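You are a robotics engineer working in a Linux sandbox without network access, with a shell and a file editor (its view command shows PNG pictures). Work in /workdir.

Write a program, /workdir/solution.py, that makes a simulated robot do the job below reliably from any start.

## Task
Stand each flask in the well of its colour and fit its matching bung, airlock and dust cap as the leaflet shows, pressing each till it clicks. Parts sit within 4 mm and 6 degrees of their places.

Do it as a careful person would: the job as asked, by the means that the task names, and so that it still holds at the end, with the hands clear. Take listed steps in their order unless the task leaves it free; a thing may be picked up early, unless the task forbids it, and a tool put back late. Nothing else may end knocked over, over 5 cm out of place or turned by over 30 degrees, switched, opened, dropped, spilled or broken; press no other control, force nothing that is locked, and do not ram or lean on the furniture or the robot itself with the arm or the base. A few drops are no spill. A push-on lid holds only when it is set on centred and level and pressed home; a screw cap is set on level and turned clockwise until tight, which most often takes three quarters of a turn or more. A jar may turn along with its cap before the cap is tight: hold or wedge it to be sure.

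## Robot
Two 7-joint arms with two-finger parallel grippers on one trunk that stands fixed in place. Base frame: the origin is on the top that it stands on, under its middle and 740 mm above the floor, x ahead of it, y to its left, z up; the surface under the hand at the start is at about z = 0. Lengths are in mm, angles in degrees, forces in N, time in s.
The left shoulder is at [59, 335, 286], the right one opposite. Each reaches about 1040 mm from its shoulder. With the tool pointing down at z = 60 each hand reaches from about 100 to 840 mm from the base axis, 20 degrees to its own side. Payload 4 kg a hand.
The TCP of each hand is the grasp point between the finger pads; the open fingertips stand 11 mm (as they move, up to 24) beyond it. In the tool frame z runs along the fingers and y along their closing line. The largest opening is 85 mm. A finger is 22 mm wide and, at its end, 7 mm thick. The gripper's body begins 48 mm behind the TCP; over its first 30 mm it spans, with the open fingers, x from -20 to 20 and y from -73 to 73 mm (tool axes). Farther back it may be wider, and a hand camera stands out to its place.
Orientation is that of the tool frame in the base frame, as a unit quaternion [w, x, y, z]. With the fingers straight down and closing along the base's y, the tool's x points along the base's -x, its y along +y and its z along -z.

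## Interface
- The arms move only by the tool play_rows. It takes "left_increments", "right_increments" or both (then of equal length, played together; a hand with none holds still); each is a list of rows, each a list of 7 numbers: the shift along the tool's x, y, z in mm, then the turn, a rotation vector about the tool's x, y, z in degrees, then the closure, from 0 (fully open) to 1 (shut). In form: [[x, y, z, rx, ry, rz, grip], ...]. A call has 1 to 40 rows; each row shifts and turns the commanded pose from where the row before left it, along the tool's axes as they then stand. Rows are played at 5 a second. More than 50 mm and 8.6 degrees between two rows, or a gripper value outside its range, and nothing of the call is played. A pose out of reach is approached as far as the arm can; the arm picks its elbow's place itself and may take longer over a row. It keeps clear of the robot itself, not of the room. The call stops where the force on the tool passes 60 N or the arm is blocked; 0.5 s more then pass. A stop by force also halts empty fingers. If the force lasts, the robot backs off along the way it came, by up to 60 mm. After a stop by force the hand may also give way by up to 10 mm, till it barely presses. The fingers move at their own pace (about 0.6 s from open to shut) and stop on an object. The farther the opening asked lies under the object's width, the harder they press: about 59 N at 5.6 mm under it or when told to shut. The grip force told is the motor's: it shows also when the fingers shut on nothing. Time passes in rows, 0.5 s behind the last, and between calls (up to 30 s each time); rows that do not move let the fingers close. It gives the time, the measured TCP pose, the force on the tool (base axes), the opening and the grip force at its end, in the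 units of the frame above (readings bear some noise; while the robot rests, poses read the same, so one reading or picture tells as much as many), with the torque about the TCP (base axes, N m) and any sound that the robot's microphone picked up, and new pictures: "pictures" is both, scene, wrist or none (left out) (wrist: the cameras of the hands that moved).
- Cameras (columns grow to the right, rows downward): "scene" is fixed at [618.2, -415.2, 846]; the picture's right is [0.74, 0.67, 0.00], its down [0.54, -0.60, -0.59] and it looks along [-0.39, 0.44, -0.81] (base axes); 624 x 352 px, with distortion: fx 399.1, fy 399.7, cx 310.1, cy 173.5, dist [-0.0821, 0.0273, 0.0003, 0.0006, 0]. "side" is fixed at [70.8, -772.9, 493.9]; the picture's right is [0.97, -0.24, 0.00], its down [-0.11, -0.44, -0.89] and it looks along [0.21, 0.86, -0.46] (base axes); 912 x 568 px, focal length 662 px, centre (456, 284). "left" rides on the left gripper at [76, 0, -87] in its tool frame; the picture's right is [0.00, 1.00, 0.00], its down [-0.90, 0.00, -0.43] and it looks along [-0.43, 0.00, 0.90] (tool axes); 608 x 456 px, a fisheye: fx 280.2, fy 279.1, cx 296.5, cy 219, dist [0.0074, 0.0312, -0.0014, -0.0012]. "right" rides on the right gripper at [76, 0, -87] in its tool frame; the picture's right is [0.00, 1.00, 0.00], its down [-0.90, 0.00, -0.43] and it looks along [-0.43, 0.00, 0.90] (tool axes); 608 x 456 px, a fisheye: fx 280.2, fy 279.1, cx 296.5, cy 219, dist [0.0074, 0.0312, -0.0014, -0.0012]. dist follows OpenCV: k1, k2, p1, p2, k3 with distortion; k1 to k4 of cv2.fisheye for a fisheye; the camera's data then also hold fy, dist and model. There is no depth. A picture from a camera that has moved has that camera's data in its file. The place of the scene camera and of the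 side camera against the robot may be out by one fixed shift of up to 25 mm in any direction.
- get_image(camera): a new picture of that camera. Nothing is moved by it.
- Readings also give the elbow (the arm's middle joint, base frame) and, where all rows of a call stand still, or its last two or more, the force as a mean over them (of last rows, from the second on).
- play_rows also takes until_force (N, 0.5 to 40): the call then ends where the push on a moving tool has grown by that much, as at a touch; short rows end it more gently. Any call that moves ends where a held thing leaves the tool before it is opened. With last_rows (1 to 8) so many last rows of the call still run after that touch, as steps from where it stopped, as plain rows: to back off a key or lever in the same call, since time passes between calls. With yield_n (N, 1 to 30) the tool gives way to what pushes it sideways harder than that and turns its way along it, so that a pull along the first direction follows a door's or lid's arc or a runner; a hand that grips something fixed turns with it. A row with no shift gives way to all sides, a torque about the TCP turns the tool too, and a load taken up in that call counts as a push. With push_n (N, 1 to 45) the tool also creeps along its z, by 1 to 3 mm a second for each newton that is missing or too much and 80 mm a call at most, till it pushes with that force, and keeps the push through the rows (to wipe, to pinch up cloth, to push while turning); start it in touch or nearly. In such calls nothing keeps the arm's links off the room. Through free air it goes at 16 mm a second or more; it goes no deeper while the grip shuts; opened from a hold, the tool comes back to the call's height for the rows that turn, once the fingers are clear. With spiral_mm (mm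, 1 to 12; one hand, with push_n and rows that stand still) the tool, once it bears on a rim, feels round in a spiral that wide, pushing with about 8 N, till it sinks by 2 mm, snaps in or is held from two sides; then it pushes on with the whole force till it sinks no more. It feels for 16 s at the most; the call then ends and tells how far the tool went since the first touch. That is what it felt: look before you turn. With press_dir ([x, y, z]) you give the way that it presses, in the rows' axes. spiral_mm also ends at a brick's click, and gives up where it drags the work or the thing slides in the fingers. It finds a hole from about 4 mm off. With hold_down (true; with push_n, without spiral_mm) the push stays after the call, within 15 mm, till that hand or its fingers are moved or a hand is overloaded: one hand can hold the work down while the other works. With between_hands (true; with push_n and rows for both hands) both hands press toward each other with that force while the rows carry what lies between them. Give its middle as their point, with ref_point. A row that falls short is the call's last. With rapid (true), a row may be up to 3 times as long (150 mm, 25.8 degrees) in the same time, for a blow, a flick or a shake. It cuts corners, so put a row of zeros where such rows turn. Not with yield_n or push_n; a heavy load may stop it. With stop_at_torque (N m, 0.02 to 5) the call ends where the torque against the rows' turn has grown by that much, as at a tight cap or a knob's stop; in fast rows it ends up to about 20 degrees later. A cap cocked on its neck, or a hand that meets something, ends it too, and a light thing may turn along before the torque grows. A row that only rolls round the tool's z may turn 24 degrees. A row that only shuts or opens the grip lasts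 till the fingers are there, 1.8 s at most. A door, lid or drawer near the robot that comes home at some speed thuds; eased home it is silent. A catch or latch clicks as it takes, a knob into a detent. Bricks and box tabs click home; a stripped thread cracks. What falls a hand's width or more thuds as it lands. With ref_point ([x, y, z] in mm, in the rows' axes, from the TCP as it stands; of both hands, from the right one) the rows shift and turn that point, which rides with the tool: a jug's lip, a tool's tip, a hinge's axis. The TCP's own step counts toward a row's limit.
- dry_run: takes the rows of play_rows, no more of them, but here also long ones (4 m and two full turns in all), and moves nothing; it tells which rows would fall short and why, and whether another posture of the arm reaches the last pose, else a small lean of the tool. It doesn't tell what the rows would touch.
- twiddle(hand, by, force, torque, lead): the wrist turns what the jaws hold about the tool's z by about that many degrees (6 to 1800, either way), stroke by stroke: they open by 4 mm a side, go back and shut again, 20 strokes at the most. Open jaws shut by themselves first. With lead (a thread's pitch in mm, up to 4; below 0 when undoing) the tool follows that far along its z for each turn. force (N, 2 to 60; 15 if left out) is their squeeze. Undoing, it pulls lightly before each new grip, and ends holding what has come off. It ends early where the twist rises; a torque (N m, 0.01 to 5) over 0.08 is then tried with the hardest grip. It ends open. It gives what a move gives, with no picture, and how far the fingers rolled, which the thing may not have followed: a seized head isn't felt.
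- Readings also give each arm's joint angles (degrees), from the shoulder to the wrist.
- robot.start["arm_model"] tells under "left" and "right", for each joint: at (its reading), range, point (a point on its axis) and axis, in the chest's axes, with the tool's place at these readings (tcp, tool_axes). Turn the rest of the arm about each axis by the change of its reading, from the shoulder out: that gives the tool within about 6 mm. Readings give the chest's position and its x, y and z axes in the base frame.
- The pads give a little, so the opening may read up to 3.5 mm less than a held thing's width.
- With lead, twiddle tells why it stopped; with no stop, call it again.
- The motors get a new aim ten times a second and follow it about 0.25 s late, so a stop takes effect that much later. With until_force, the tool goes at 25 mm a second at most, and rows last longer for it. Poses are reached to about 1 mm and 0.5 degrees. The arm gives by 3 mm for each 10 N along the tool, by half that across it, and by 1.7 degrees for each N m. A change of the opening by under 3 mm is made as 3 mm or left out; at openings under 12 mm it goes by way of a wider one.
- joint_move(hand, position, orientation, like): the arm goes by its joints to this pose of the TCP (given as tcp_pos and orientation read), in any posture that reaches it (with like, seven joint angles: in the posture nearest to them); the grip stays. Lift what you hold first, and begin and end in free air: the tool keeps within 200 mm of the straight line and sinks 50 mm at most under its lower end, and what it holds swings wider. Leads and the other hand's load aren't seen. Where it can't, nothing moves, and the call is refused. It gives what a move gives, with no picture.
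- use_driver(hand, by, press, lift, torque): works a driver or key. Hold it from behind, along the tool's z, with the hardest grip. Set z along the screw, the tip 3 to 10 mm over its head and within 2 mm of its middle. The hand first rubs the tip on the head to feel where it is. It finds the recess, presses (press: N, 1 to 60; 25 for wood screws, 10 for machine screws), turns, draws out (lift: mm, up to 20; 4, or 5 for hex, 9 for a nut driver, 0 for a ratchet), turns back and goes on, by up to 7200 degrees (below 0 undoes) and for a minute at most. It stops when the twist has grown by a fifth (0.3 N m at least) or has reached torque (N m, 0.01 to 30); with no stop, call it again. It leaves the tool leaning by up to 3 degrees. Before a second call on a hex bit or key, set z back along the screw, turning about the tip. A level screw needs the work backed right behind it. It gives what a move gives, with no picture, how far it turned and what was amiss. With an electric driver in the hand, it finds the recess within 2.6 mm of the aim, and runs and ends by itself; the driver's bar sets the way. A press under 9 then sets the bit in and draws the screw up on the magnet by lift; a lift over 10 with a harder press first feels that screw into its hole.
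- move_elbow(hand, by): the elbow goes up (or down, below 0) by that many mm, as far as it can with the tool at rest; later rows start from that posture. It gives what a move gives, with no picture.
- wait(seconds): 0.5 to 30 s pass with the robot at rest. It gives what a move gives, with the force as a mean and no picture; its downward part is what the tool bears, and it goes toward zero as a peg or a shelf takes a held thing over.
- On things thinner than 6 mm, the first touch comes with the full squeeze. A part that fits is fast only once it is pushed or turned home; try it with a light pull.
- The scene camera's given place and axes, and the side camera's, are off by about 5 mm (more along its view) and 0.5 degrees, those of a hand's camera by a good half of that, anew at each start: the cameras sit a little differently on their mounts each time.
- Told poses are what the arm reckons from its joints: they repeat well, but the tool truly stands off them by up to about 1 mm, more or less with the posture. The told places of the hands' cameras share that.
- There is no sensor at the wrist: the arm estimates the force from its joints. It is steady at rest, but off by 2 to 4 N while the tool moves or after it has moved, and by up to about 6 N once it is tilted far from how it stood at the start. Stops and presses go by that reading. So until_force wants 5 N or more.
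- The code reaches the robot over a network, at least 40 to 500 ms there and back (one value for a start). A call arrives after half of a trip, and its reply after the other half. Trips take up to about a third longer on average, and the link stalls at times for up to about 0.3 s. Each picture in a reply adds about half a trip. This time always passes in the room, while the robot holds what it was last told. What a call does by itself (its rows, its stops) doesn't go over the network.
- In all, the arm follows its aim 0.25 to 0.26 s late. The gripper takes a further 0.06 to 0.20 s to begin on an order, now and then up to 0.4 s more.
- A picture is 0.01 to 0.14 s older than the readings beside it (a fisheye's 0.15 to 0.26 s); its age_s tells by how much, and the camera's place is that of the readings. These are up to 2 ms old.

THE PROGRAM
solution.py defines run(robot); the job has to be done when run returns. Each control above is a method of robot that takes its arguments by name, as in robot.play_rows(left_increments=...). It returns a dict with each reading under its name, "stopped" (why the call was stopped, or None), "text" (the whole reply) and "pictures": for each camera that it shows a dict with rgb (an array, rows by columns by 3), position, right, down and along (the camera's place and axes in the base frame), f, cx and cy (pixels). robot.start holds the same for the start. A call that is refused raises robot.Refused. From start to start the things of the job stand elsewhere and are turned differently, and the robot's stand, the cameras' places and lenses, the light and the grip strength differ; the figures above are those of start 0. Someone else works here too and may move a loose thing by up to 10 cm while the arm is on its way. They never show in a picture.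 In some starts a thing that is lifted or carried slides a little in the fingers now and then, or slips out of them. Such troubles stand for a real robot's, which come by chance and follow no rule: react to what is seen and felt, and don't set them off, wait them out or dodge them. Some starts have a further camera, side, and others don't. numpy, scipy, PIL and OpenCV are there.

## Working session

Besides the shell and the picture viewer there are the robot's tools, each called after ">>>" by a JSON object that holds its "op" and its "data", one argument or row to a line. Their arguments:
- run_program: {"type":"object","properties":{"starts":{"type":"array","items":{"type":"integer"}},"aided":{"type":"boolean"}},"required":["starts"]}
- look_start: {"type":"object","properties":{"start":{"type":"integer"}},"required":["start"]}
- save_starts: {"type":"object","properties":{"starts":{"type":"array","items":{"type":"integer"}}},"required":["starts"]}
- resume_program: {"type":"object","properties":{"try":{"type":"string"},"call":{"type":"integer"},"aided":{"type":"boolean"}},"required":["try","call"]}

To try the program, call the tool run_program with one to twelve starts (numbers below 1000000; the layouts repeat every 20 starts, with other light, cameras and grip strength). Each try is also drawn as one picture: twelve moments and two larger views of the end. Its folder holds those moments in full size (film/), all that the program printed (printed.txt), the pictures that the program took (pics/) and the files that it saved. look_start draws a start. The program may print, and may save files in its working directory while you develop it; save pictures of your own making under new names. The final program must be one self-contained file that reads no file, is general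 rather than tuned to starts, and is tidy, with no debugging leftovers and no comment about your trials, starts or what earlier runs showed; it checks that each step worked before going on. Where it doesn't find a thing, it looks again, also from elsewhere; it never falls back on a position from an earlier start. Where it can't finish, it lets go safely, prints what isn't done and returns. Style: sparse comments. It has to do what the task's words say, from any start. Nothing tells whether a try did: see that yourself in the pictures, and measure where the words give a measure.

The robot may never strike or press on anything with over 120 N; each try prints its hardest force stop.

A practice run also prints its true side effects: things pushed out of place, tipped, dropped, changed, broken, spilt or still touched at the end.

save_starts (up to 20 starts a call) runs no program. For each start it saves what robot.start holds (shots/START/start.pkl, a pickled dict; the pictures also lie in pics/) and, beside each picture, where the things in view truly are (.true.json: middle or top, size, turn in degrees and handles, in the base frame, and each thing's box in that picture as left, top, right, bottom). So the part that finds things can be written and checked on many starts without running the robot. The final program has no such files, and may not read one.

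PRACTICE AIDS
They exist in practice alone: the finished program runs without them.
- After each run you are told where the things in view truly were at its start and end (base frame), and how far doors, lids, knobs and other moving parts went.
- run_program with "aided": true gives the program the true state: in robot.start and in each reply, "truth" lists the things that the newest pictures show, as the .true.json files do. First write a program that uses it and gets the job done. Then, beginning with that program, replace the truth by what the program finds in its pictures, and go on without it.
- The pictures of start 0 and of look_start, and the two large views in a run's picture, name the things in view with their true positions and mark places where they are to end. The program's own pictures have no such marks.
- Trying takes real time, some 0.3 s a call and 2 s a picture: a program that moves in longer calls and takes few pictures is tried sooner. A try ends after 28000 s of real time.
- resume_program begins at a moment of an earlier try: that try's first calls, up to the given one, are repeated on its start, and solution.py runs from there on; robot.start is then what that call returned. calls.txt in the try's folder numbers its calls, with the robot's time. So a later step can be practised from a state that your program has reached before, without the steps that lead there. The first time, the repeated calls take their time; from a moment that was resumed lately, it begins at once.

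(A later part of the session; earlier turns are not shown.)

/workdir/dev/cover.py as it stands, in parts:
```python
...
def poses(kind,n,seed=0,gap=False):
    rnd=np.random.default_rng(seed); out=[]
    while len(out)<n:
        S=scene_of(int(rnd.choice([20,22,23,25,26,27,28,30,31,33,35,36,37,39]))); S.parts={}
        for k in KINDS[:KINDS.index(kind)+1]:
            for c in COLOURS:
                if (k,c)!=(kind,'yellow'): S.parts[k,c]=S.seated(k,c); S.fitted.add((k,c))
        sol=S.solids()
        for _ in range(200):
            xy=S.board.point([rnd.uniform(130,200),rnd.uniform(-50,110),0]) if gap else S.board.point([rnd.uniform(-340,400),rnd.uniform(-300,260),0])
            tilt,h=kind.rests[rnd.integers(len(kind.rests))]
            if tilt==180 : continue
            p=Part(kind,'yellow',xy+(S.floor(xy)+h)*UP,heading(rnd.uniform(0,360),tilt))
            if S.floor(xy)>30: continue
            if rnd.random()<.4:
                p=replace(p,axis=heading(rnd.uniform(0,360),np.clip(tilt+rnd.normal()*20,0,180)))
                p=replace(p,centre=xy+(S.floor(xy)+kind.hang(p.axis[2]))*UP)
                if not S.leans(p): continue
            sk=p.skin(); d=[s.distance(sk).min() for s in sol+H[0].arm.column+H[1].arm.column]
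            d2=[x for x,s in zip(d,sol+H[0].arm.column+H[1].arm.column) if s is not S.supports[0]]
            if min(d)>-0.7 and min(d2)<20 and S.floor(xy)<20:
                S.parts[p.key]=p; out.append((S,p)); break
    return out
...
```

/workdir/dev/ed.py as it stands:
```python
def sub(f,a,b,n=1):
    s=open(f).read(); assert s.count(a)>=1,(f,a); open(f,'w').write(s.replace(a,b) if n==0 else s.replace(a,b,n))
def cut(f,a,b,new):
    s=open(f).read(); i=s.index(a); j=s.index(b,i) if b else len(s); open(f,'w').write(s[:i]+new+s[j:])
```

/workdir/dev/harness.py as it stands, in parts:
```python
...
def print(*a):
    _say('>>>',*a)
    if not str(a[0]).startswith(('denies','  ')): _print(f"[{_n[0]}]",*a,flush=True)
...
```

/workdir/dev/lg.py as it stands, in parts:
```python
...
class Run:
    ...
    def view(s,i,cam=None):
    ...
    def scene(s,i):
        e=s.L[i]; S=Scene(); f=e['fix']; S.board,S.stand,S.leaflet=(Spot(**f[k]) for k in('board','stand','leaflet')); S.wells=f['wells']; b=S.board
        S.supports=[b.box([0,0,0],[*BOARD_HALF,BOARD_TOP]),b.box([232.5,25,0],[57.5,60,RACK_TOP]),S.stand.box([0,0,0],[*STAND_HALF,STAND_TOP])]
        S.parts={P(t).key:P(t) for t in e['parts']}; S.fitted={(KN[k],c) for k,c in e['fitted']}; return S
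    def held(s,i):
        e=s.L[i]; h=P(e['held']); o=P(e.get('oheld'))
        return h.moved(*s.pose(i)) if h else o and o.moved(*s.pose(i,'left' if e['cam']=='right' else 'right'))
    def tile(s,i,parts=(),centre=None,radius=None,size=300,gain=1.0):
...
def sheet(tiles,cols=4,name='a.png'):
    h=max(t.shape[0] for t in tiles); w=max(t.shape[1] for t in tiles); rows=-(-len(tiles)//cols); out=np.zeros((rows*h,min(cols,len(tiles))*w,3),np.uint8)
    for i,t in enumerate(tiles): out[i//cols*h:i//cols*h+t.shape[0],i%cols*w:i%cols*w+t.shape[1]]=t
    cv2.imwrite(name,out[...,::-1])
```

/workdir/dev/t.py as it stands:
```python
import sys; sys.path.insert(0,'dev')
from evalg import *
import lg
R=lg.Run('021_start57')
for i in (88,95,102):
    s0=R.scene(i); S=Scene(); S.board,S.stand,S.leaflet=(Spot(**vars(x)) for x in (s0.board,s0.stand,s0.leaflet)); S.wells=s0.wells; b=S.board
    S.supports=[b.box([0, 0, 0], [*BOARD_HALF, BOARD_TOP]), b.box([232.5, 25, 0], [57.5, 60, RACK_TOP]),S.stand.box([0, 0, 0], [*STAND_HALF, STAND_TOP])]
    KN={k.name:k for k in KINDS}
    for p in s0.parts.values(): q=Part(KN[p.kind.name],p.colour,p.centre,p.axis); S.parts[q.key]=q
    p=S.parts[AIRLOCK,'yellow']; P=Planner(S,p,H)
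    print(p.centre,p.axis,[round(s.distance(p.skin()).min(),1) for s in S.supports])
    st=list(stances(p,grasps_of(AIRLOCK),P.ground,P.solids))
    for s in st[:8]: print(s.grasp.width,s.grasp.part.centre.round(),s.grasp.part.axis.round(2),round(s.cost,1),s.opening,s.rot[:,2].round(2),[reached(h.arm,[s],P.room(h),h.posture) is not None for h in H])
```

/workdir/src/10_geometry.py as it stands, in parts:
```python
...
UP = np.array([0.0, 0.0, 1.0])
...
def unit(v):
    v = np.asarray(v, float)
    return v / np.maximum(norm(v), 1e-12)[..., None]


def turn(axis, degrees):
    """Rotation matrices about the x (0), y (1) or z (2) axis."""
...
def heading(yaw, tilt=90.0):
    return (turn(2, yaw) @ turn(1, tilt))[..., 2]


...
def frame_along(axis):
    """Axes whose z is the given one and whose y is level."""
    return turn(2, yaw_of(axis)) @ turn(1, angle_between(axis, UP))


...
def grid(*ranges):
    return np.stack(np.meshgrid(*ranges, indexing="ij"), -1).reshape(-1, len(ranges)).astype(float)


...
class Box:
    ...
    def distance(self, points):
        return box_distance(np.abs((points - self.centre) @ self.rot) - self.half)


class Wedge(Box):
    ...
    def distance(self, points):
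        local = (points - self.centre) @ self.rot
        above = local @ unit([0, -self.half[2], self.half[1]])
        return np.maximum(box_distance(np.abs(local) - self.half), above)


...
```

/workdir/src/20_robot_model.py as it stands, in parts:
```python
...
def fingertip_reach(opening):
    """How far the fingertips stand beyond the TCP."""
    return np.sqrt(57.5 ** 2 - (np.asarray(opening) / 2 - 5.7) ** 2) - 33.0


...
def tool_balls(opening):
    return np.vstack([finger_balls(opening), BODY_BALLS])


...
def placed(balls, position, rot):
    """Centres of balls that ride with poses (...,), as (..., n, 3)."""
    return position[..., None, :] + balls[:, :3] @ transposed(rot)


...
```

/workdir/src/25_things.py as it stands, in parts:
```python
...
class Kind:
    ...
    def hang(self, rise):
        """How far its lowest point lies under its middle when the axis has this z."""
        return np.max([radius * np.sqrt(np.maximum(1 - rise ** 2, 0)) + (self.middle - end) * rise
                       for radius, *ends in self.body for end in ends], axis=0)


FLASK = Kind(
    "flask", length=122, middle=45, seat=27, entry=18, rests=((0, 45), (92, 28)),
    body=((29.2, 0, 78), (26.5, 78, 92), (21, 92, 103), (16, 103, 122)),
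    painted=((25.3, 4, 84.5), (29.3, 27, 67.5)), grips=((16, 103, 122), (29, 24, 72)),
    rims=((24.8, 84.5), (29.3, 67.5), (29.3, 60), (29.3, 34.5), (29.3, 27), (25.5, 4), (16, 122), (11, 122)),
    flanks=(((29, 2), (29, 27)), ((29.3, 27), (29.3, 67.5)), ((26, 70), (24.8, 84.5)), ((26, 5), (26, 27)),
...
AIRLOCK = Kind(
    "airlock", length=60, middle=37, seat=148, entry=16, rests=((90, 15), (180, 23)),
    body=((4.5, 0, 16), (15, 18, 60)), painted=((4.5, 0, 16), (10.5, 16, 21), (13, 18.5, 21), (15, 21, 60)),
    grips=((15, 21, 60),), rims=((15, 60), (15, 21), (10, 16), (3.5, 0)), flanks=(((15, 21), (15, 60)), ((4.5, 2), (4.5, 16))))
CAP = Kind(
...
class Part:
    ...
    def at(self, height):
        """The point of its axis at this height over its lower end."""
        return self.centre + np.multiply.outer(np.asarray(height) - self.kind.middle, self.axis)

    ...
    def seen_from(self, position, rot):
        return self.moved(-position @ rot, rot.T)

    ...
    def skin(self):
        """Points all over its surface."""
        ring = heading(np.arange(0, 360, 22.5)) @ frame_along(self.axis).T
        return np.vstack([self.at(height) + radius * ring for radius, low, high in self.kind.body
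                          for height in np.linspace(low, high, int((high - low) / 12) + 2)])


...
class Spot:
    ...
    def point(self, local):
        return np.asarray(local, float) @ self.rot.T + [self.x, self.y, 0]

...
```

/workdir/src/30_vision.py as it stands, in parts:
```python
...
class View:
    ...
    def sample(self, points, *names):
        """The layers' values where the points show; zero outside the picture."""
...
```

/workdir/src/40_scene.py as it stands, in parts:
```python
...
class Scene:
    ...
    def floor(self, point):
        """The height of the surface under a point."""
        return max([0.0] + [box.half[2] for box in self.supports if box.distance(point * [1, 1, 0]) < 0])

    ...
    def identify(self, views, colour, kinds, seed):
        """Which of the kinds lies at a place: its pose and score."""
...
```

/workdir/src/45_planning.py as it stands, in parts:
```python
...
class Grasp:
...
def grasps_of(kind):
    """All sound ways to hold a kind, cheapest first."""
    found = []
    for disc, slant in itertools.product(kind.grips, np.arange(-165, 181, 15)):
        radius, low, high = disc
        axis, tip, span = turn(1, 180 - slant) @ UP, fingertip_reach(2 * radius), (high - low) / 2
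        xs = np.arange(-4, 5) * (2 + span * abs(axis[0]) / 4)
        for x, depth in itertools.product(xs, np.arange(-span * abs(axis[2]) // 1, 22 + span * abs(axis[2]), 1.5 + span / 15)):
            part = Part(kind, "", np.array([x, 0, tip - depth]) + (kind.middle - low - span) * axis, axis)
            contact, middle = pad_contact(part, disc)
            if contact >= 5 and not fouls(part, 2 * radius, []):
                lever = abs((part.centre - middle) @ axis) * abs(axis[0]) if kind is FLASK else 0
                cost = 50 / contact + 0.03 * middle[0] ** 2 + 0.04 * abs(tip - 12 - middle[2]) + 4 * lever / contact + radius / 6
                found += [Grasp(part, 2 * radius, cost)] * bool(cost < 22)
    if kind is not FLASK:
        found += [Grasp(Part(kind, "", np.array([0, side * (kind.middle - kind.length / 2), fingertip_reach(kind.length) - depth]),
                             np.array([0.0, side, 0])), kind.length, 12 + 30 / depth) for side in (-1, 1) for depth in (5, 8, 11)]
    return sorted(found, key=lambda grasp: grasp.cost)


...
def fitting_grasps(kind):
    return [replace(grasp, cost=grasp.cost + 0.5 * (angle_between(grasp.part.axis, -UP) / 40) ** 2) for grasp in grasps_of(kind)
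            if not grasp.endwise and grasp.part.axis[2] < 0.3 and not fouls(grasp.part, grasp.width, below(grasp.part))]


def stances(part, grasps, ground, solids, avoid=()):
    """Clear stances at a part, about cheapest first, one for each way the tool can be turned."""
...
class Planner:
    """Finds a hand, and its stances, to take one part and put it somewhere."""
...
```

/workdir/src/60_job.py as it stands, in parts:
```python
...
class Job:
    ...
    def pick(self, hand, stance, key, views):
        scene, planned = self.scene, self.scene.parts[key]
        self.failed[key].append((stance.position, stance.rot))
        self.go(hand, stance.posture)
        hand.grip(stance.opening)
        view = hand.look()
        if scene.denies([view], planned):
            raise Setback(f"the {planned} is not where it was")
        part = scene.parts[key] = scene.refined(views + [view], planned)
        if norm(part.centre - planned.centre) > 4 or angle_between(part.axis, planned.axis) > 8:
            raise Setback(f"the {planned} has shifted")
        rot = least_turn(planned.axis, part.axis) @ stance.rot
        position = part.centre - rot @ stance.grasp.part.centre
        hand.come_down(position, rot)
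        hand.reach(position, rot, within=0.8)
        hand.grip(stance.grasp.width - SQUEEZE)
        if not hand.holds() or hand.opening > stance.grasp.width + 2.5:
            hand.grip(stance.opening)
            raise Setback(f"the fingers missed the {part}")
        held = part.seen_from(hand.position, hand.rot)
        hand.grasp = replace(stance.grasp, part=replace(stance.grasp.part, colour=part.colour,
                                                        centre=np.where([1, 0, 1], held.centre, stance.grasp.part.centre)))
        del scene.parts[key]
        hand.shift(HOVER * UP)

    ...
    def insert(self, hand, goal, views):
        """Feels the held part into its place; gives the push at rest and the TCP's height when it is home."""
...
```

```bash
cd /workdir && python3 - <<'E'
import sys; sys.path.insert(0,'dev')
from ed import *
sub('src/25_things.py','grips=((15, 21, 60),), rims=((15, 60)','grips=((15, 21, 60), (4.5, 0, 16)), rims=((15, 60)')
sub('src/45_planning.py','''                lever = abs((part.centre - middle) @ axis) * abs(axis[0]) if kind is FLASK else 0
                cost = 50 / contact + 0.03 * middle[0] ** 2 + 0.04 * abs(tip - 12 - middle[2]) + 4 * lever / contact + radius / 6
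''','''                lever = abs((part.centre - middle) @ axis) * abs(axis[0]) if kind is FLASK or radius < 5 else 0
                cost = 50 / contact + 0.03 * middle[0] ** 2 + 0.04 * abs(tip - 12 - middle[2]) + 4 * lever / contact + radius / 6
''')
sub('src/45_planning.py','''        found += [Grasp(Part(kind, "", np.array([0, side * (kind.middle - kind.length / 2), fingertip_reach(kind.length) - depth]),
                             np.array([0.0, side, 0])), kind.length, 12 + 30 / depth) for side in (-1, 1) for depth in (5, 8, 11)]
''','''        for x, side, depth in grid((0, -3, 3, -6, 6), (-1, 1), (5, 8, 11)):
            centre = np.array([x, side * (kind.middle - kind.length / 2), fingertip_reach(kind.length) - depth])
            found.append(Grasp(Part(kind, "", centre, np.array([0, side, 0])), kind.length, 12 + 30 / depth + abs(x) / 2))
''')
E
cat >> dev/t.py <<'E'
g=[g for g in grasps_of(AIRLOCK) if g.width<10]; print(len(g),len(grasps_of(AIRLOCK)),len(fitting_grasps(AIRLOCK)),[x.width for x in fitting_grasps(AIRLOCK) if x.width<10])
for x in g[:10]+g[-5:]: print(x.part.centre.round(1),x.part.axis.round(2),round(x.cost,1))
E
OMP_NUM_THREADS=1 python3 dev/t.py
```

```text
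[ 385.38602889 -142.00148243   23.82848764] [-9.62925593e-01  2.69767125e-01  6.77183531e-09] [np.float64(-0.2), np.float64(-0.5), np.float64(0.1)]
9.0 [-32.   0.  29.] [-0.97  0.    0.26] 22.3 15.0 [-0.38 -0.4  -0.84] [True, True]
60 [-3.  7.  8.] [0. 1. 0.] 20.4 76.0 [-0.  0. -1.] [True, True]
60 [ 3. -7. 11.] [ 0. -1.  0.] 22.6 70.0 [ 0.07  0.25 -0.97] [True, True]
60 [-3.  7. 11.] [0. 1. 0.] 22.6 70.0 [ 0.07  0.25 -0.97] [True, True]
9.0 [33.  0. 36.] [0.87 0.   0.5 ] 23.5 19.0 [-0.48  0.13 -0.87] [False, True]
60 [ 3. -7. 14.] [ 0. -1.  0.] 23.0 76.0 [ 0.13  0.48 -0.87] [True, True]
60 [-3.  7. 14.] [0. 1. 0.] 23.0 76.0 [ 0.13  0.48 -0.87] [True, True]
9.0 [-36.   0.   6.] [-0.97  0.   -0.26] 24.0 25.0 [ 0.25 -0.07 -0.97] [True, True]
[ 385.94150544 -141.26528937   23.87877155] [-9.62665939e-01  2.70692240e-01 -3.14869054e-08] [np.float64(-0.1), np.float64(0.2), np.float64(-0.7)]
9.0 [-32.   0.  29.] [-0.97  0.    0.26] 22.3 15.0 [-0.38 -0.39 -0.84] [True, True]
60 [-3.  7.  8.] [0. 1. 0.] 21.3 70.0 [ 0. -0. -1.] [True, True]
9.0 [33.  0. 36.] [0.87 0.   0.5 ] 22.7 25.0 [-0.48  0.14 -0.87] [False, True]
60 [ 6. -7. 11.] [ 0. -1.  0.] 21.5 76.0 [ 0.07  0.25 -0.97] [True, True]
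60 [-6.  7. 11.] [0. 1. 0.] 21.5 76.0 [ 0.07  0.25 -0.97] [True, True]
60 [ 3. -7. 14.] [ 0. -1.  0.] 23.7 76.0 [ 0.14  0.48 -0.87] [True, True]
60 [-3.  7. 14.] [0. 1. 0.] 23.7 76.0 [ 0.14  0.48 -0.87] [True, True]
9.0 [-36.   0.   6.] [-0.97  0.   -0.26] 23.6 25.0 [ 0.25 -0.07 -0.97] [True, True]
[ 385.73714058 -141.40072867   24.00268006] [-9.64445393e-01  2.64282207e-01 -2.25302493e-08] [np.float64(0.0), np.float64(0.2), np.float64(-0.4)]
9.0 [-32.   0.  29.] [-0.97  0.    0.26] 22.3 15.0 [-0.38 -0.4  -0.84] [True, True]
9.0 [29.  0. 36.] [0.87 0.   0.5 ] 23.1 15.0 [-0.54 -0.08 -0.84] [True, True]
60 [-3.  7.  8.] [0. 1. 0.] 20.9 70.0 [ 0. -0. -1.] [True, True]
60 [ 3. -7. 11.] [ 0. -1.  0.] 24.9 66.0 [ 0.07  0.25 -0.97] [True, True]
60 [-3.  7. 11.] [0. 1. 0.] 24.9 66.0 [ 0.07  0.25 -0.97] [True, True]
9.0 [33.  0. 36.] [0.87 0.   0.5 ] 22.8 25.0 [-0.48  0.13 -0.87] [False, True]
60 [-3.  7. 14.] [0. 1. 0.] 23.4 76.0 [ 0.13  0.48 -0.87] [True, True]
60 [ 3. -7. 14.] [ 0. -1.  0.] 23.4 76.0 [ 0.13  0.48 -0.87] [True, True]
198 2371 891 []
[ 0.   0.  47.3] [0. 0. 1.] 5.0
[-2.   0.  47.3] [0. 0. 1.] 5.1
[ 2.   0.  47.3] [0. 0. 1.] 5.1
[-4.   0.  47.3] [0. 0. 1.] 5.5
[ 4.   0.  47.3] [0. 0. 1.] 5.5
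[ 0.   0.  49.3] [0. 0. 1.] 5.8
[-2.   0.  49.3] [0. 0. 1.] 5.9
[ 2.   0.  49.3] [0. 0. 1.] 5.9
[-6.   0.  47.3] [0. 0. 1.] 6.1
[ 6.   0.  47.3] [0. 0. 1.] 6.1
[37.   0.   5.2] [1. 0. 0.] 21.4
[-37.    0.   21.4] [-1.  0. -0.] 21.5
[37.   0.  21.4] [1. 0. 0.] 21.5
[-37.    0.    3.1] [-1.  0. -0.] 21.5
[37.   0.   3.1] [1. 0. 0.] 21.5
```

```bash
cd /workdir && python3 - <<'E'
import sys; sys.path.insert(0,'dev')
from ed import *
sub('dev/cover.py','S.board.point([rnd.uniform(130,200),rnd.uniform(-50,110),0])','S.board.point([rnd.uniform(140,175),rnd.uniform(-30,85),0])')
sub('dev/cover.py','''            if rnd.random()<.4:
                p=replace(p,axis=heading(rnd.uniform(0,360),np.clip(tilt+rnd.normal()*20,0,180)))
                p=replace(p,centre=xy+(S.floor(xy)+kind.hang(p.axis[2]))*UP)
''','''            if lean:
                p=replace(p,axis=heading(rnd.uniform(0,360),np.clip(tilt+rnd.normal()*25,0,180)))
                p=replace(p,centre=xy+(min(S.floor(xy),9)+kind.hang(p.axis[2]))*UP)
''')
sub('dev/cover.py','for _ in range(200):','lean=rnd.random()<.5\n        for _ in range(3000):')
E
export OMP_NUM_THREADS=1; (time python3 dev/cover.py 2 50 gap) > /tmp/c1.txt 2>&1 & (time python3 dev/cover.py 3 60;  python3 dev/cover.py 1 60) > /tmp/c2.txt 2>&1; wait; cat /tmp/c1.txt /tmp/c2.txt
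```

```text
14 NONE [156.  46.  26.] [ 351. -146.   26.] yaw 15 tilt 83 5.7s
18 NONE [154.  32.  30.] [ 337. -144.   30.] yaw -168 tilt 69 9.0s
29 NONE [155.  64.  24.] [369. -45.  24.] yaw -12 tilt 90 4.5s
32 NONE [154.  22.  24.] [327. -44.  24.] yaw -171 tilt 90 4.6s
40 NONE [154.  34.  24.] [ 338. -145.   24.] yaw -170 tilt 90 4.5s
airlock {'move': 26, 'direct': 19, 'NONE': 5}

real	3m23.917s
user	3m20.425s
sys	0m0.540s
9 NONE [  47. -257.   19.] [ 48. -37.  19.] yaw -62 tilt 99 4.5s
13 NONE [155.  30.  23.] [ 351. -143.   23.] yaw -161 tilt 26 6.4s
31 NONE [-157.   43.   28.] [348. 267.  28.] yaw 26 tilt 49 7.1s
dust cap {'direct': 55, 'NONE': 3, 'move': 2}

real	2m6.476s
user	2m3.299s
sys	0m0.540s
0 NONE [ -53. -265.   18.] [45. 46. 18.] yaw 142 tilt 148 3.1s
2 NONE [ 392. -198.   15.] [ 107. -382.   15.] yaw -72 tilt 63 2.5s
7 NONE [  68. -284.   15.] [ 32. -60.  15.] yaw -171 tilt 63 2.4s
9 NONE [  31. -250.   19.] [ 65. -23.  19.] yaw 160 tilt 134 3.1s
27 NONE [ -48. -261.   16.] [49. 42. 16.] yaw -120 tilt 90 1.7s
50 NONE [  23. -240.   15.] [65. 35. 15.] yaw -149 tilt 63 2.9s
52 NONE [-153.  245.   16.] [557. 170.  16.] yaw 45 tilt 82 1.7s
54 NONE [153.  27.  25.] [ 345. -140.   25.] yaw -40 tilt 86 3.0s
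bung {'NONE': 8, 'move': 11, 'direct': 41}
```

```bash
cd /workdir && cat > dev/t.py <<'E'
import sys; sys.path.insert(0,'dev')
from cover import *
ps=poses(AIRLOCK,41,gap=True)
for i in (14,18,29,32,40):
    S,p=ps[i]; P=Planner(S,p,H); print(i,p.centre.round(),p.axis.round(2),[round(s.distance(p.skin()).min(),1) for s in S.supports],S.stand,[(str(q),q.centre.round()) for q in S.parts.values() if q.kind is AIRLOCK and q is not p])
    print('  stances',len(list(stances(p,grasps_of(AIRLOCK),P.ground,P.solids))))
    best=[]
    for g in grasps_of(AIRLOCK):
        if not g.endwise: continue
        for roll in turn(2,np.arange(0,360,7.5)):
            rot=frame_along(p.axis)@roll@frame_along(g.part.axis).T; pos=p.centre-rot@g.part.centre
            if rot[2,2]>-.3: continue
            b=tool_balls(66); c=placed(b,pos+np.multiply.outer([0,8,18,32,50,75],UP),rot)
            ds=[(s.distance(c.reshape(-1,3))-np.tile(b[:,3],6)) for s in P.solids+P.ground]; m=[d.min() for d in ds]; k=int(np.argmin(m)); j=ds[k].argmin()
            best.append((round(min(m),1),g.part.centre.round(),rot[:,2].round(2),type((P.solids+P.ground)[k]).__name__,(P.solids+P.ground)[k].centre.round(),b[j%len(b)].round(),j//len(b)))
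    for x in sorted(best,key=lambda x:-x[0])[:3]: print('   ',x)
E
OMP_NUM_THREADS=1 python3 dev/t.py
```

```text
14 [ 351. -146.   26.] [0.96 0.26 0.13] [np.float64(-0.0), np.float64(-0.4), np.float64(0.6)] Spot(x=np.float64(339.95165919027266), y=np.float64(10.082353566403421), yaw=np.float64(269.93068448102656)) [('green airlock', array([340.,  10., 185.])), ('red airlock', array([340., -78., 185.]))]
  stances 0
    (np.float64(-1.1), array([ 3., -7., 14.]), array([ 0.09,  0.16, -0.98]), 'Box', array([ 330., -222.,    0.]), array([10., 39., 11.,  1.]), np.int64(0))
    (np.float64(-1.3), array([ 3., -7., 14.]), array([ 0.05,  0.28, -0.96]), 'Box', array([ 330., -222.,    0.]), array([10., 39., 11.,  1.]), np.int64(0))
    (np.float64(-1.4), array([-3.,  7., 14.]), array([ 0.02,  0.4 , -0.92]), 'Box', array([ 330., -222.,    0.]), array([-10., -39.,  11.,   1.]), np.int64(0))
18 [ 337. -144.   30.] [-0.91 -0.2   0.35] [np.float64(0.0), np.float64(5.0), np.float64(1.0)] Spot(x=np.float64(339.95165919027266), y=np.float64(10.082353566403421), yaw=np.float64(269.93068448102656)) [('green airlock', array([340.,  10., 185.])), ('red airlock', array([340., -78., 185.]))]
  stances 0
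    (np.float64(-0.3), array([-3.,  7., 14.]), array([-0.37,  0.05, -0.93]), 'Box', array([305.,  10.,   0.]), array([ 10., -39.,  17.,   1.]), np.int64(0))
    (np.float64(-0.7), array([-6.,  7., 14.]), array([-0.37,  0.05, -0.93]), 'Box', array([305.,  10.,   0.]), array([ 10., -39.,  17.,   1.]), np.int64(0))
    (np.float64(-0.8), array([ 0.,  7., 14.]), array([-0.37,  0.05, -0.93]), 'Box', array([340.,  10.,   0.]), array([-10., -39.,  17.,   1.]), np.int64(0))
29 [369. -45.  24.] [ 0.98 -0.21  0.  ] [np.float64(0.0), np.float64(0.9), np.float64(0.5)] Spot(x=np.float64(340.43101260148757), y=np.float64(109.44170319095466), yaw=np.float64(269.842677186703)) [('green airlock', array([340., 109., 185.])), ('red airlock', array([340.,  21., 185.]))]
  stances 0
    (np.float64(1.5), array([-3., -7., 14.]), array([ 0.03,  0.13, -0.99]), 'Box', array([340., 109.,   0.]), array([-10.,  39.,  17.,   1.]), np.int64(0))
    (np.float64(1.4), array([-3., -7., 14.]), array([ 0.05,  0.25, -0.97]), 'Box', array([340., 109.,   0.]), array([-10.,  39.,  17.,   1.]), np.int64(0))
    (np.float64(1.4), array([-3., -7., 14.]), array([ 0.08,  0.37, -0.92]), 'Box', array([340., 109.,   0.]), array([-10.,  39.,  17.,   1.]), np.int64(0))
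32 [327. -44.  24.] [-0.99 -0.15  0.  ] [np.float64(0.0), np.float64(3.0), np.float64(0.5)] Spot(x=np.float64(340.43101260148757), y=np.float64(109.44170319095466), yaw=np.float64(269.842677186703)) [('green airlock', array([340., 109., 185.])), ('red airlock', array([340.,  21., 185.]))]
  stances 0
    (np.float64(2.2), array([-3.,  7., 11.]), array([-0.04,  0.26, -0.97]), 'Box', array([340., 109.,   0.]), array([-10., -39.,  17.,   1.]), np.int64(0))
    (np.float64(2.2), array([-3.,  7., 14.]), array([-0.04,  0.26, -0.97]), 'Box', array([ 330., -122.,    0.]), array([10., 39., 11.,  1.]), np.int64(0))
    (np.float64(2.1), array([-3.,  7., 14.]), array([-0.06,  0.38, -0.92]), 'Box', array([ 330., -122.,    0.]), array([10., 34.,  4.,  1.]), np.int64(0))
40 [ 338. -145.   24.] [-0.98 -0.18  0.  ] [np.float64(0.0), np.float64(2.5), np.float64(1.9)] Spot(x=np.float64(339.75622776399393), y=np.float64(9.650114478778864), yaw=np.float64(269.92637666025024)) [('green airlock', array([340.,  10., 185.])), ('red airlock', array([340., -78., 185.]))]
  stances 0
    (np.float64(2.0), array([-3.,  7.,  8.]), array([-0.05,  0.25, -0.97]), 'Box', array([ 329., -224.,    0.]), array([10., 34.,  4.,  1.]), np.int64(0))
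    (np.float64(1.9), array([-3.,  7., 11.]), array([-0.05,  0.25, -0.97]), 'Box', array([ 329., -224.,    0.]), array([10., 34.,  4.,  1.]), np.int64(0))
    (np.float64(1.5), array([-3.,  7., 14.]), array([-0.07,  0.38, -0.92]), 'Box', array([ 329., -224.,    0.]), array([10., 39., 11.,  1.]), np.int64(0))
```

```bash
cd /workdir && python3 - <<'E'
import sys; sys.path.insert(0,'dev')
from ed import *
cut('src/45_planning.py','        for x, side, depth in grid((0, -3','    return sorted(found','''        for x, skew, side, depth in grid((0, -3, 3, -6, 6), (0, -10, 10), (-90, 90), (5, 8, 11)):
            axis = heading(side + skew)
            centre = [x, 0, fingertip_reach(kind.length) - depth] + (kind.middle - kind.length / 2) * axis
            found.append(Grasp(Part(kind, "", centre, axis), kind.length, 12 + 30 / depth + abs(x) / 2 + abs(skew) / 3))
''')
cut('src/60_job.py','        held = part.seen_from(hand.position, hand.rot)','        del scene.parts[key]','''        grasp, held = stance.grasp, part.seen_from(hand.position, hand.rot)
        hand.grasp = replace(grasp, part=replace(held, centre=np.where([1, 0, 1], held.centre, grasp.part.centre),
                                                 axis=grasp.part.axis.round() if grasp.endwise else grasp.part.axis))
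''')
E
export OMP_NUM_THREADS=1; (time python3 dev/cover.py 2 60 gap) > /tmp/c1.txt 2>&1 & (time python3 dev/cover.py 0 60; python3 dev/cover.py 3 20 gap) > /tmp/c2.txt 2>&1; wait; cat /tmp/c1.txt /tmp/c2.txt
```

```text
18 NONE [154.  32.  30.] [ 337. -144.   30.] yaw -168 tilt 69 8.7s
51 NONE [149.  82.  24.] [390. -30.  24.] yaw 33 tilt 90 4.4s
58 NONE [162.  83.  24.] [ 385. -152.   24.] yaw -36 tilt 90 4.4s
airlock {'move': 32, 'direct': 25, 'NONE': 3}

real	3m47.446s
user	3m45.609s
sys	0m0.537s
flask {'direct': 59, 'move': 1}

real	0m48.746s
user	0m47.371s
sys	0m0.448s
3 NONE [155.  54.  28.] [ 376. -141.   28.] yaw -104 tilt 90 5.9s
dust cap {'move': 5, 'direct': 14, 'NONE': 1}
```

```bash
cd /workdir && grep -n "red\|set down\|>>> the" runs/021_start44/dbg.txt | sed -n 1,140p | cut -c1-190
```

```text
7:[27 81s] >>>    seed red [322. 253.  70.] [('flask', 0.67)] flask 0.5
28:[27 81s] >>>    seed red [154.  91.  40.] [('bung', 0.89), ('dust cap', 0.82), ('airlock', 0.78)] bung 0.76
30:[27 81s] >>>    seed red [ 76. 109.  15.] [('dust cap', 0.91), ('airlock', 0.62)] dust cap 0.72
32:[27 81s] >>>    seed red [ 244. -149.   50.] [('airlock', 0.67)] airlock 0.41
33:[27 81s] >>>    seed red [94. 97. 31.] [('airlock', 0.0)] airlock 0.0
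35:[27 81s] >>>    seed red [256. -17.  50.] [('airlock', 0.6)] airlock 0.25
37:[27 81s] >>>    seed red [256. -47.  50.] [('airlock', 0.58)] airlock 0.25
38:[27 81s] >>>    seed red [124.  97.   7.] [('airlock', 0.01)] airlock 0.0
40:[27 81s] >>>    seed red [ 244. -149.   50.] [('airlock', 0.67)] airlock 0.41
44:[31 102s] >>>    seed red [323. 252.  54.] [('flask', 0.67)] flask 0.48
46:[31 102s] inspect red flask #13 [322.8 252.3  70.2] t0 err [-0.2  1.3  0.2] t0
48:[34 108s] >>> denies red flask 0.04
59:[58 142s] >>> denies red flask 0.42
101:[131 287s] >>>    seed red [152.  95.  24.] [('bung', 0.92)] bung 0.72
103:[131 287s] inspect red bung #40 [151.7  95.8  22.8] t0 err [ 0.7  0.8 -0.2] t0
105:[134 292s] >>> denies red bung 0.9
109:[142 307s] >>> denies red flask 0.63
117:[162 331s] >>> denies red bung 0.86
179:[297 566s] >>>    seed red [ 245. -147.   46.] [('airlock', 0.67)] airlock 0.36
181:[297 566s] >>> the red airlock is not where it was; looking again
182:[309 590s] >>>    seed red [293. -36. 191.] [('airlock', 0.01)] airlock 0.0
184:[309 590s] >>>    seed red [ 244. -143.   50.] [('airlock', 0.64)] airlock 0.39
185:[309 590s] >>>    seed red [88. 67. 31.] [('airlock', 0.01)] airlock 0.0
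186:[309 590s] >>>    seed red [82. 91. 23.] [('airlock', 0.0)] airlock 0.0
188:[309 590s] >>>    seed red [250. -29.  70.] [('airlock', 0.64)] airlock 0.38
190:[309 590s] >>>    seed red [256. -11.  50.] [('airlock', 0.65)] airlock 0.38
192:[309 590s] >>>    seed red [256. -11.  50.] [('airlock', 0.65)] airlock 0.38
202:[322 627s]   set down green dust cap [182. 253.  16.] [0. 0. 1.]
214:[351 702s]   set down green airlock [302. 293.  24.] [1. 0. 0.]
245:[417 829s]   set down yellow dust cap [162.  33.  16.] [0. 0. 1.]
256:[439 872s]   set down yellow dust cap [162.  33.  16.] [0. 0. 1.]
267:[460 914s]   set down yellow dust cap [162.  33.  16.] [0. 0. 1.]
272:[477 943s] >>>    seed red [261. -28.  37.] [('airlock', 0.74)] airlock 0.33
274:[477 943s] >>> the red airlock is not where it was; looking again
275:[487 964s] >>>    seed red [293. -36. 191.] [('airlock', 0.01)] airlock 0.0
287:[487 964s] >>>    seed red [76. 97. 23.] [('airlock', 0.03)] airlock 0.0
289:[487 964s] >>>    seed red [ 244. -143.   50.] [('airlock', 0.64)] airlock 0.39
291:[487 964s] >>>    seed red [250. -41.  50.] [('airlock', 0.68)] airlock 0.36
293:[487 964s] >>>    seed red [256. -23.  70.] [('airlock', 0.51)] airlock 0.23
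294:[487 964s] >>>    seed red [334. -47.  70.] [('airlock', 0.0)] airlock 0.0
296:[522 1067s] >>>    seed red [294. -36. 191.] [('airlock', 0.05)] airlock 0.0
313:[522 1067s] >>>    seed red [ 82. 103.  15.] [('dust cap', 0.84), ('airlock', 0.64)] dust cap 0.67
315:[522 1067s] >>>    seed red [ 244. -149.   50.] [('airlock', 0.65)] airlock 0.37
317:[522 1067s] >>>    seed red [262. -11.  50.] [('airlock', 0.64)] airlock 0.27
319:[522 1067s] >>>    seed red [256. -59.  60.] [('airlock', 0.62)] airlock 0.28
321:[522 1067s] >>>    seed red [ 238. -173.   40.] [('airlock', 0.53)] airlock 0.36
322:[522 1067s] >>>    seed red [94. 85. 31.] [('airlock', 0.0)] airlock 0.0
323:[555 1177s] >>>    seed red [294. -36. 191.] [('airlock', 0.04)] airlock 0.0
324:[555 1177s] >>>    seed red [ 82. 103.  23.] [('airlock', 0.01)] airlock 0.0
326:[555 1177s] >>>    seed red [ 244. -149.   50.] [('airlock', 0.66)] airlock 0.41
328:[555 1177s] >>>    seed red [256. -59.  60.] [('airlock', 0.57)] airlock 0.28
330:[555 1177s] >>>    seed red [262. -17.  50.] [('airlock', 0.65)] airlock 0.29
332:[555 1177s] >>>    seed red [ 238. -173.   40.] [('airlock', 0.55)] airlock 0.42
334:[555 1177s] >>>    seed red [ 238. -173.   40.] [('airlock', 0.55)] airlock 0.42
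338:[566 1205s] >>>    seed red [ 246. -146.   47.] [('airlock', 0.66)] airlock 0.38
340:[566 1205s] >>> the red airlock is not where it was; looking again
342:[578 1229s] >>>    seed red [294. -36. 191.] [('airlock', 0.16)] airlock 0.0
344:[578 1229s] >>>    seed red [ 244. -143.   50.] [('airlock', 0.65)] airlock 0.4
346:[578 1229s] >>>    seed red [250. -29.  50.] [('airlock', 0.77)] airlock 0.38
348:[578 1229s] >>>    seed red [238. -53.  50.] [('airlock', 0.7)] airlock 0.4
350:[578 1229s] >>>    seed red [232. -35.  70.] [('airlock', 0.59)] airlock 0.38
352:[578 1229s] >>>    seed red [268. -65.  70.] [('airlock', 0.56)] airlock 0.3
354:[607 1312s] >>>    seed red [294. -35. 191.] [('airlock', 0.06)] airlock 0.0
362:[607 1312s] >>>    seed red [ 70. 115.   7.] [('dust cap', 0.84), ('airlock', 0.61)] dust cap 0.66
364:[607 1312s] >>>    seed red [ 244. -143.   50.] [('airlock', 0.63)] airlock 0.39
365:[607 1312s] >>>    seed red [ 88. 103.  31.] [('airlock', 0.0)] airlock 0.0
367:[607 1312s] >>>    seed red [256. -11.  50.] [('airlock', 0.59)] airlock 0.32
369:[607 1312s] >>>    seed red [256. -53.  50.] [('airlock', 0.54)] airlock 0.26
371:[607 1312s] >>>    seed red [262. -71.  70.] [('airlock', 0.45)] airlock 0.24
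372:[642 1425s] >>>    seed red [294. -35. 191.] [('airlock', 0.11)] airlock 0.0
374:[642 1425s] >>>    seed red [ 244. -143.   50.] [('airlock', 0.69)] airlock 0.4
375:[642 1425s] >>>    seed red [ 76. 103.  23.] [('airlock', 0.0)] airlock 0.0
377:[642 1425s] >>>    seed red [256. -17.  50.] [('airlock', 0.61)] airlock 0.35
379:[642 1425s] >>>    seed red [256. -53.  50.] [('airlock', 0.62)] airlock 0.33
380:[642 1425s] >>>    seed red [100. 103.  31.] [('airlock', 0.0)] airlock 0.0
382:[642 1425s] >>>    seed red [ 244. -143.   50.] [('airlock', 0.69)] airlock 0.4
386:[653 1456s] >>>    seed red [ 245. -147.   47.] [('airlock', 0.65)] airlock 0.37
388:[653 1456s] >>> the red airlock is not where it was; looking again
389:[665 1480s] >>>    seed red [294. -35. 191.] [('airlock', 0.01)] airlock 0.0
391:[665 1480s] >>>    seed red [ 244. -143.   50.] [('airlock', 0.64)] airlock 0.39
392:[665 1480s] >>>    seed red [82. 97. 23.] [('airlock', 0.0)] airlock 0.0
394:[665 1480s] >>>    seed red [256. -23.  70.] [('airlock', 0.53)] airlock 0.35
396:[665 1480s] >>>    seed red [256. -53.  50.] [('airlock', 0.65)] airlock 0.36
398:[665 1480s] >>>    seed red [256.  -5.  50.] [('airlock', 0.62)] airlock 0.35
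400:[693 1571s] >>>    seed red [295. -35. 191.] [('airlock', 0.14)] airlock 0.0
408:[693 1571s] >>>    seed red [70. 97.  7.] [('dust cap', 0.9), ('airlock', 0.64)] dust cap 0.72
410:[693 1571s] >>>    seed red [ 244. -149.   50.] [('airlock', 0.66)] airlock 0.39
411:[693 1571s] >>>    seed red [ 82. 103.  31.] [('airlock', 0.0)] airlock 0.0
413:[693 1571s] >>>    seed red [256. -59.  60.] [('airlock', 0.56)] airlock 0.25
415:[693 1571s] >>>    seed red [256. -17.  50.] [('airlock', 0.52)] airlock 0.26
417:[693 1571s] >>>    seed red [ 232. -137.   31.] [('airlock', 0.61)] airlock 0.39
419:[719 1644s] >>>    seed red [295. -35. 191.] [('airlock', 0.05)] airlock 0.0
421:[719 1644s] >>>    seed red [ 244. -149.   50.] [('airlock', 0.69)] airlock 0.44
422:[719 1644s] >>>    seed red [ 76. 103.  23.] [('airlock', 0.0)] airlock 0.0
424:[719 1644s] >>>    seed red [262. -11.  50.] [('airlock', 0.62)] airlock 0.31
426:[719 1644s] >>>    seed red [256. -59.  60.] [('airlock', 0.59)] airlock 0.29
427:[719 1644s] >>>    seed red [100. 103.  31.] [('airlock', 0.0)] airlock 0.0
429:[719 1644s] >>>    seed red [ 244. -149.   50.] [('airlock', 0.69)] airlock 0.44
433:[730 1672s] >>>    seed red [ 245. -146.   47.] [('airlock', 0.65)] airlock 0.39
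435:[730 1672s] >>> the red airlock is not where it was; looking again
436:[745 1706s] >>>    seed red [295. -35. 191.] [('airlock', 0.01)] airlock 0.0
438:[745 1706s] >>>    seed red [ 244. -143.   50.] [('airlock', 0.64)] airlock 0.39
439:[745 1706s] >>>    seed red [88. 67. 31.] [('airlock', 0.0)] airlock 0.0
440:[745 1706s] >>>    seed red [82. 91. 23.] [('airlock', 0.0)] airlock 0.0
442:[745 1706s] >>>    seed red [250. -41.  50.] [('airlock', 0.7)] airlock 0.34
444:[745 1706s] >>>    seed red [250. -11.  50.] [('airlock', 0.64)] airlock 0.39
447:[771 1782s] >>>    seed red [294. -35. 191.] [('airlock', 0.09)] airlock 0.0
456:[771 1782s] >>>    seed red [ 244. -143.   50.] [('dust cap', 0.7), ('airlock', 0.66)] airlock 0.4
458:[771 1782s] >>>    seed red [ 70. 115.   7.] [('dust cap', 0.82), ('airlock', 0.56)] dust cap 0.62
459:[771 1782s] >>>    seed red [82. 97. 31.] [('airlock', 0.0)] airlock 0.0
461:[771 1782s] >>>    seed red [256. -23.  60.] [('airlock', 0.6)] airlock 0.27
463:[771 1782s] >>>    seed red [256. -53.  60.] [('airlock', 0.57)] airlock 0.25
465:[771 1782s] >>>    seed red [ 232. -155.   31.] [('airlock', 0.64)] airlock 0.4
467:[771 1782s] >>>    seed red [ 244. -143.   50.] [('airlock', 0.66)] airlock 0.4
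471:[779 1805s] >>>    seed red [ 245. -146.   47.] [('airlock', 0.67)] airlock 0.39
473:[779 1805s] >>> the red airlock is not where it was; looking again
474:[791 1831s] >>>    seed red [294. -35. 191.] [('airlock', 0.03)] airlock 0.0
476:[791 1831s] >>>    seed red [ 244. -143.   50.] [('airlock', 0.64)] airlock 0.4
477:[791 1831s] >>>    seed red [82. 97. 23.] [('airlock', 0.0)] airlock 0.0
479:[791 1831s] >>>    seed red [256. -17.  50.] [('airlock', 0.7)] airlock 0.36
481:[791 1831s] >>>    seed red [256. -53.  50.] [('airlock', 0.65)] airlock 0.3
483:[791 1831s] >>>    seed red [-128. -461.   23.] [('airlock', 0.63)] airlock 0.36
485:[791 1831s] >>>    seed red [-128. -461.   23.] [('airlock', 0.63)] airlock 0.36
488:[800 1853s] >>>    seed red [-115. -469.   47.] [('airlock', 0.0)] airlock 0.0
490:[800 1853s] >>> the red airlock is not where it was; looking again
491:[809 1867s] >>>    seed red [294. -35. 191.] [('airlock', 0.0)] airlock 0.0
492:[809 1867s] >>>    seed red [226. -59.  50.] [('airlock', 0.0)] airlock 0.0
493:[809 1867s] >>>    seed red [250. -59.  60.] [('airlock', 0.0)] airlock 0.0
495:[809 1867s] >>>    seed red [232. -77.  70.] [('airlock', 0.54)] airlock 0.0
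496:[809 1867s] >>>    seed red [238. -35.  40.] [('airlock', 0.0)] airlock 0.0
497:[809 1867s] >>>    seed red [244. -59.  31.] [('airlock', 0.0)] airlock 0.0
499:[837 1951s] >>>    seed red [294. -35. 191.] [('airlock', 0.01)] airlock 0.0
507:[837 1951s] >>>    seed red [ 76. 103.  23.] [('dust cap', 0.83), ('airlock', 0.66)] dust cap 0.72
509:[837 1951s] >>>    seed red [ 244. -149.   50.] [('airlock', 0.65)] airlock 0.4
510:[837 1951s] >>>    seed red [100.  97.  31.] [('airlock', 0.0)] airlock 0.0
512:[837 1951s] >>>    seed red [256. -53.  50.] [('airlock', 0.56)] airlock 0.23
514:[837 1951s] >>>    seed red [262. -11.  50.] [('airlock', 0.61)] airlock 0.27
516:[837 1951s] >>>    seed red [ 238. -167.   31.] [('airlock', 0.59)] airlock 0.4
517:[866 2044s] >>>    seed red [294. -35. 191.] [('airlock', 0.05)] airlock 0.0
518:[866 2044s] >>>    seed red [ 76. 103.  23.] [('airlock', 0.0)] airlock 0.0
```

```bash
cd /workdir && sed -n 176,181p runs/021_start44/dbg.txt; cat > dev/t.py <<'E'
from lg import *
R=Run('021_start44')
idx=[i for i,e in enumerate(R.L) if 288<=e['n']<=297 and e['tag']=='inspect']; print(idx)
S=R.scene(idx[-1]); p=S.parts[AIRLOCK,'red']; print(p.centre,p.axis)
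print([a for a in R.L[idx[-1]]['truth'] if 'airlock' in a['name']])
V=[R.view(i) for i in idx]
f,sc=S.identify(V,'red',[AIRLOCK],p.centre); print(f.centre,f.axis,sc)
T=[]
for i in idx: T.append(R.tile(i,[f],p.centre,70,380))
for i in idx: T.append(R.tile(i,[],p.centre,70,380))
sheet(T,len(idx))
E
OMP_NUM_THREADS=1 python3 dev/t.py
```

```text
[289 548s] >>> denies yellow airlock 0.84
[297 566s] >>>        airlock [(90, -136, 0.42, 0.16), (180, -13, 0.56, 0.27), (0, 170, 0.61, 0.34), (6, 144, 0.59, 0.3), (172, -48, 0.57, 0.24)]
[297 566s] >>>        airlock [(180, -10, 0.56, 0.26), (0, 167, 0.62, 0.34), (6, 140, 0.6, 0.3), (167, -117, 0.6, 0.23)]
[297 566s] >>>    seed red [ 245. -147.   46.] [('airlock', 0.67)] airlock 0.36
[297 566s] >>>    seed 0.36
[297 566s] >>> the red airlock is not where it was; looking again
[75, 76]
[ 244.97804877 -146.63775113   46.38150278] [-6.29526616e-08 -2.09675081e-08  1.00000000e+00]
[{'name': 'airlock', 'centre': [298.0, 140.0, 178.0], 'size': [30.0, 30.0, 60.0], 'yaw': -60.0, 'tilt': 0, 'foot_top_z': [148.0, 208.0]}, {'name': 'airlock', 'centre': [360.0, -207.0, 24.0], 'size': [30.0, 30.0, 60.0], 'yaw': -4.0, 'tilt': 90, 'foot_top_z': [7.0, 41.0]}, {'name': 'airlock', 'centre': [244.0, -146.0, 40.0], 'size': [30.0, 30.0, 60.0], 'yaw': -92.0, 'tilt': 0, 'foot_top_z': [10.0, 70.0]}, {'name': 'airlock parts board', 'centre': [261.0, 53.0, 13.0], 'size': [620.0, 260.0, 26.0], 'yaw': -92.0, 'tilt': 0, 'foot_top_z': [0.0, 26.0]}, {'name': 'airlock leaflet', 'centre': [562.0, 83.0, 133.0], 'size': [420.0, 193.0, 265.0], 'yaw': -92.0, 'tilt': 0, 'foot_top_z': [0.0, 265.0]}]
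[ 245.66084897 -145.64868299   46.7337295 ] [-2.90829279e-08  6.72632516e-09  1.00000000e+00] 0.3576005113846962
```

View /workdir/a.png

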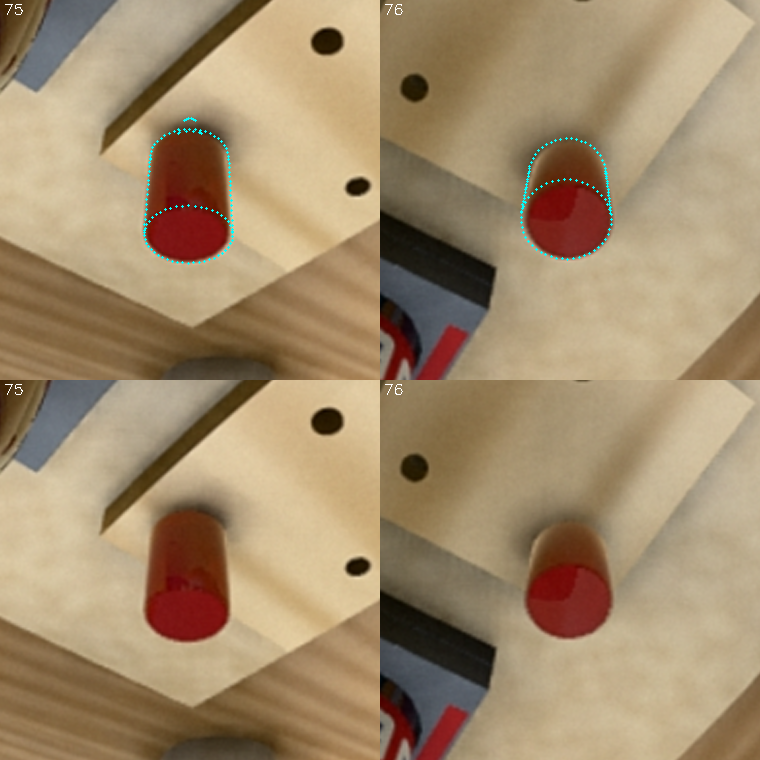

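```bash
cd /workdir && cat > dev/t.py <<'E'
from lg import *
R=Run('021_start44')
S=R.scene(76); p=S.parts[AIRLOCK,'red']
def hsv(v,pts):
    rgb=v.sample(pts,'rgb')[0].astype(np.float32); return cv2.cvtColor(rgb[None],cv2.COLOR_RGB2HSV)[0]
np.set_printoptions(precision=2,suppress=True,linewidth=160)
for i in (75,76):
    v=R.view(i); d=unit((v.origin-p.centre)*[1,1,0])
    for a in (0,40,65):
        pts=p.at(np.arange(24,60,6))+15*(turn(2,a)@d); print(i,a,hsv(v,pts).T)
# histogram of hue/sat over many views of runs
H=np.zeros((12,10))
for name in ('021_start44','021_start40','021_start52','020_start26'):
    R=Run(name)
    for i in range(0,12):
        v=R.view(i); im=cv2.GaussianBlur(v.picture['rgb']*np.float32(v.camera.gain),(0,0),0.7); h,s,val=cv2.split(cv2.cvtColor(im,cv2.COLOR_RGB2HSV)); m=val>0.15
        H+=np.histogram2d(h[m],s[m],[np.arange(10,47,3),np.linspace(0,1,11)])[0]
print(np.round(H/100).astype(int))
E
OMP_NUM_THREADS=1 python3 dev/t.py
```

```text
75 0 [[21.11 20.77 19.69 17.46 15.5  12.03]
 [ 0.85  0.85  0.87  0.88  0.87  0.93]
 [ 0.41  0.4   0.4   0.4   0.41  0.44]]
75 40 [[20.27 16.66 15.41 14.37 14.24 14.72]
 [ 0.82  0.8   0.82  0.84  0.85  0.88]
 [ 0.45  0.44  0.44  0.45  0.48  0.48]]
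75 65 [[24.83 22.41 19.79 18.91 17.27 16.63]
 [ 0.63  0.67  0.66  0.69  0.74  0.76]
 [ 0.55  0.51  0.51  0.49  0.49  0.49]]
76 0 [[31.82 27.6  25.9  23.72 22.42 20.82]
 [ 0.51  0.64  0.71  0.76  0.79  0.81]
 [ 0.43  0.45  0.42  0.4   0.39  0.4 ]]
76 40 [[32.32 31.59 29.9  27.94 27.11 26.69]
 [ 0.47  0.48  0.54  0.61  0.71  0.8 ]
 [ 0.46  0.54  0.49  0.44  0.41  0.39]]
76 65 [[32.45 32.1  31.12 31.71 30.31 28.28]
 [ 0.39  0.4   0.41  0.44  0.46  0.55]
 [ 0.58  0.65  0.64  0.61  0.59  0.52]]
[[  46    7   18   42   35   38   34   24   41   45]
 [  40   10   32   37   23   22   22   19   35   33]
 [  39   25   46   28   18   16   16   23   29   21]
 [  33  121   57   24   17   16   18   22   21   14]
 [  28  305  310   34   21   23   20   20   17   11]
 [  34  428  878  369  392   57   24   18   17   22]
 [  51  942 1156 1470 6179 5013  743   54   45   32]
 [  89 1966 1943 4725 8407 9463 3023  506  139   65]
 [ 105 1335 4571 7249 2595 2696 1535  558  243   70]
 [ 183 2098 3249 2275  557  315  231  202  210   93]
 [ 326 1592 1996  620  165  151  188  246  217  201]
 [ 279  892  158   85   74   65  110  195  167   95]]
```

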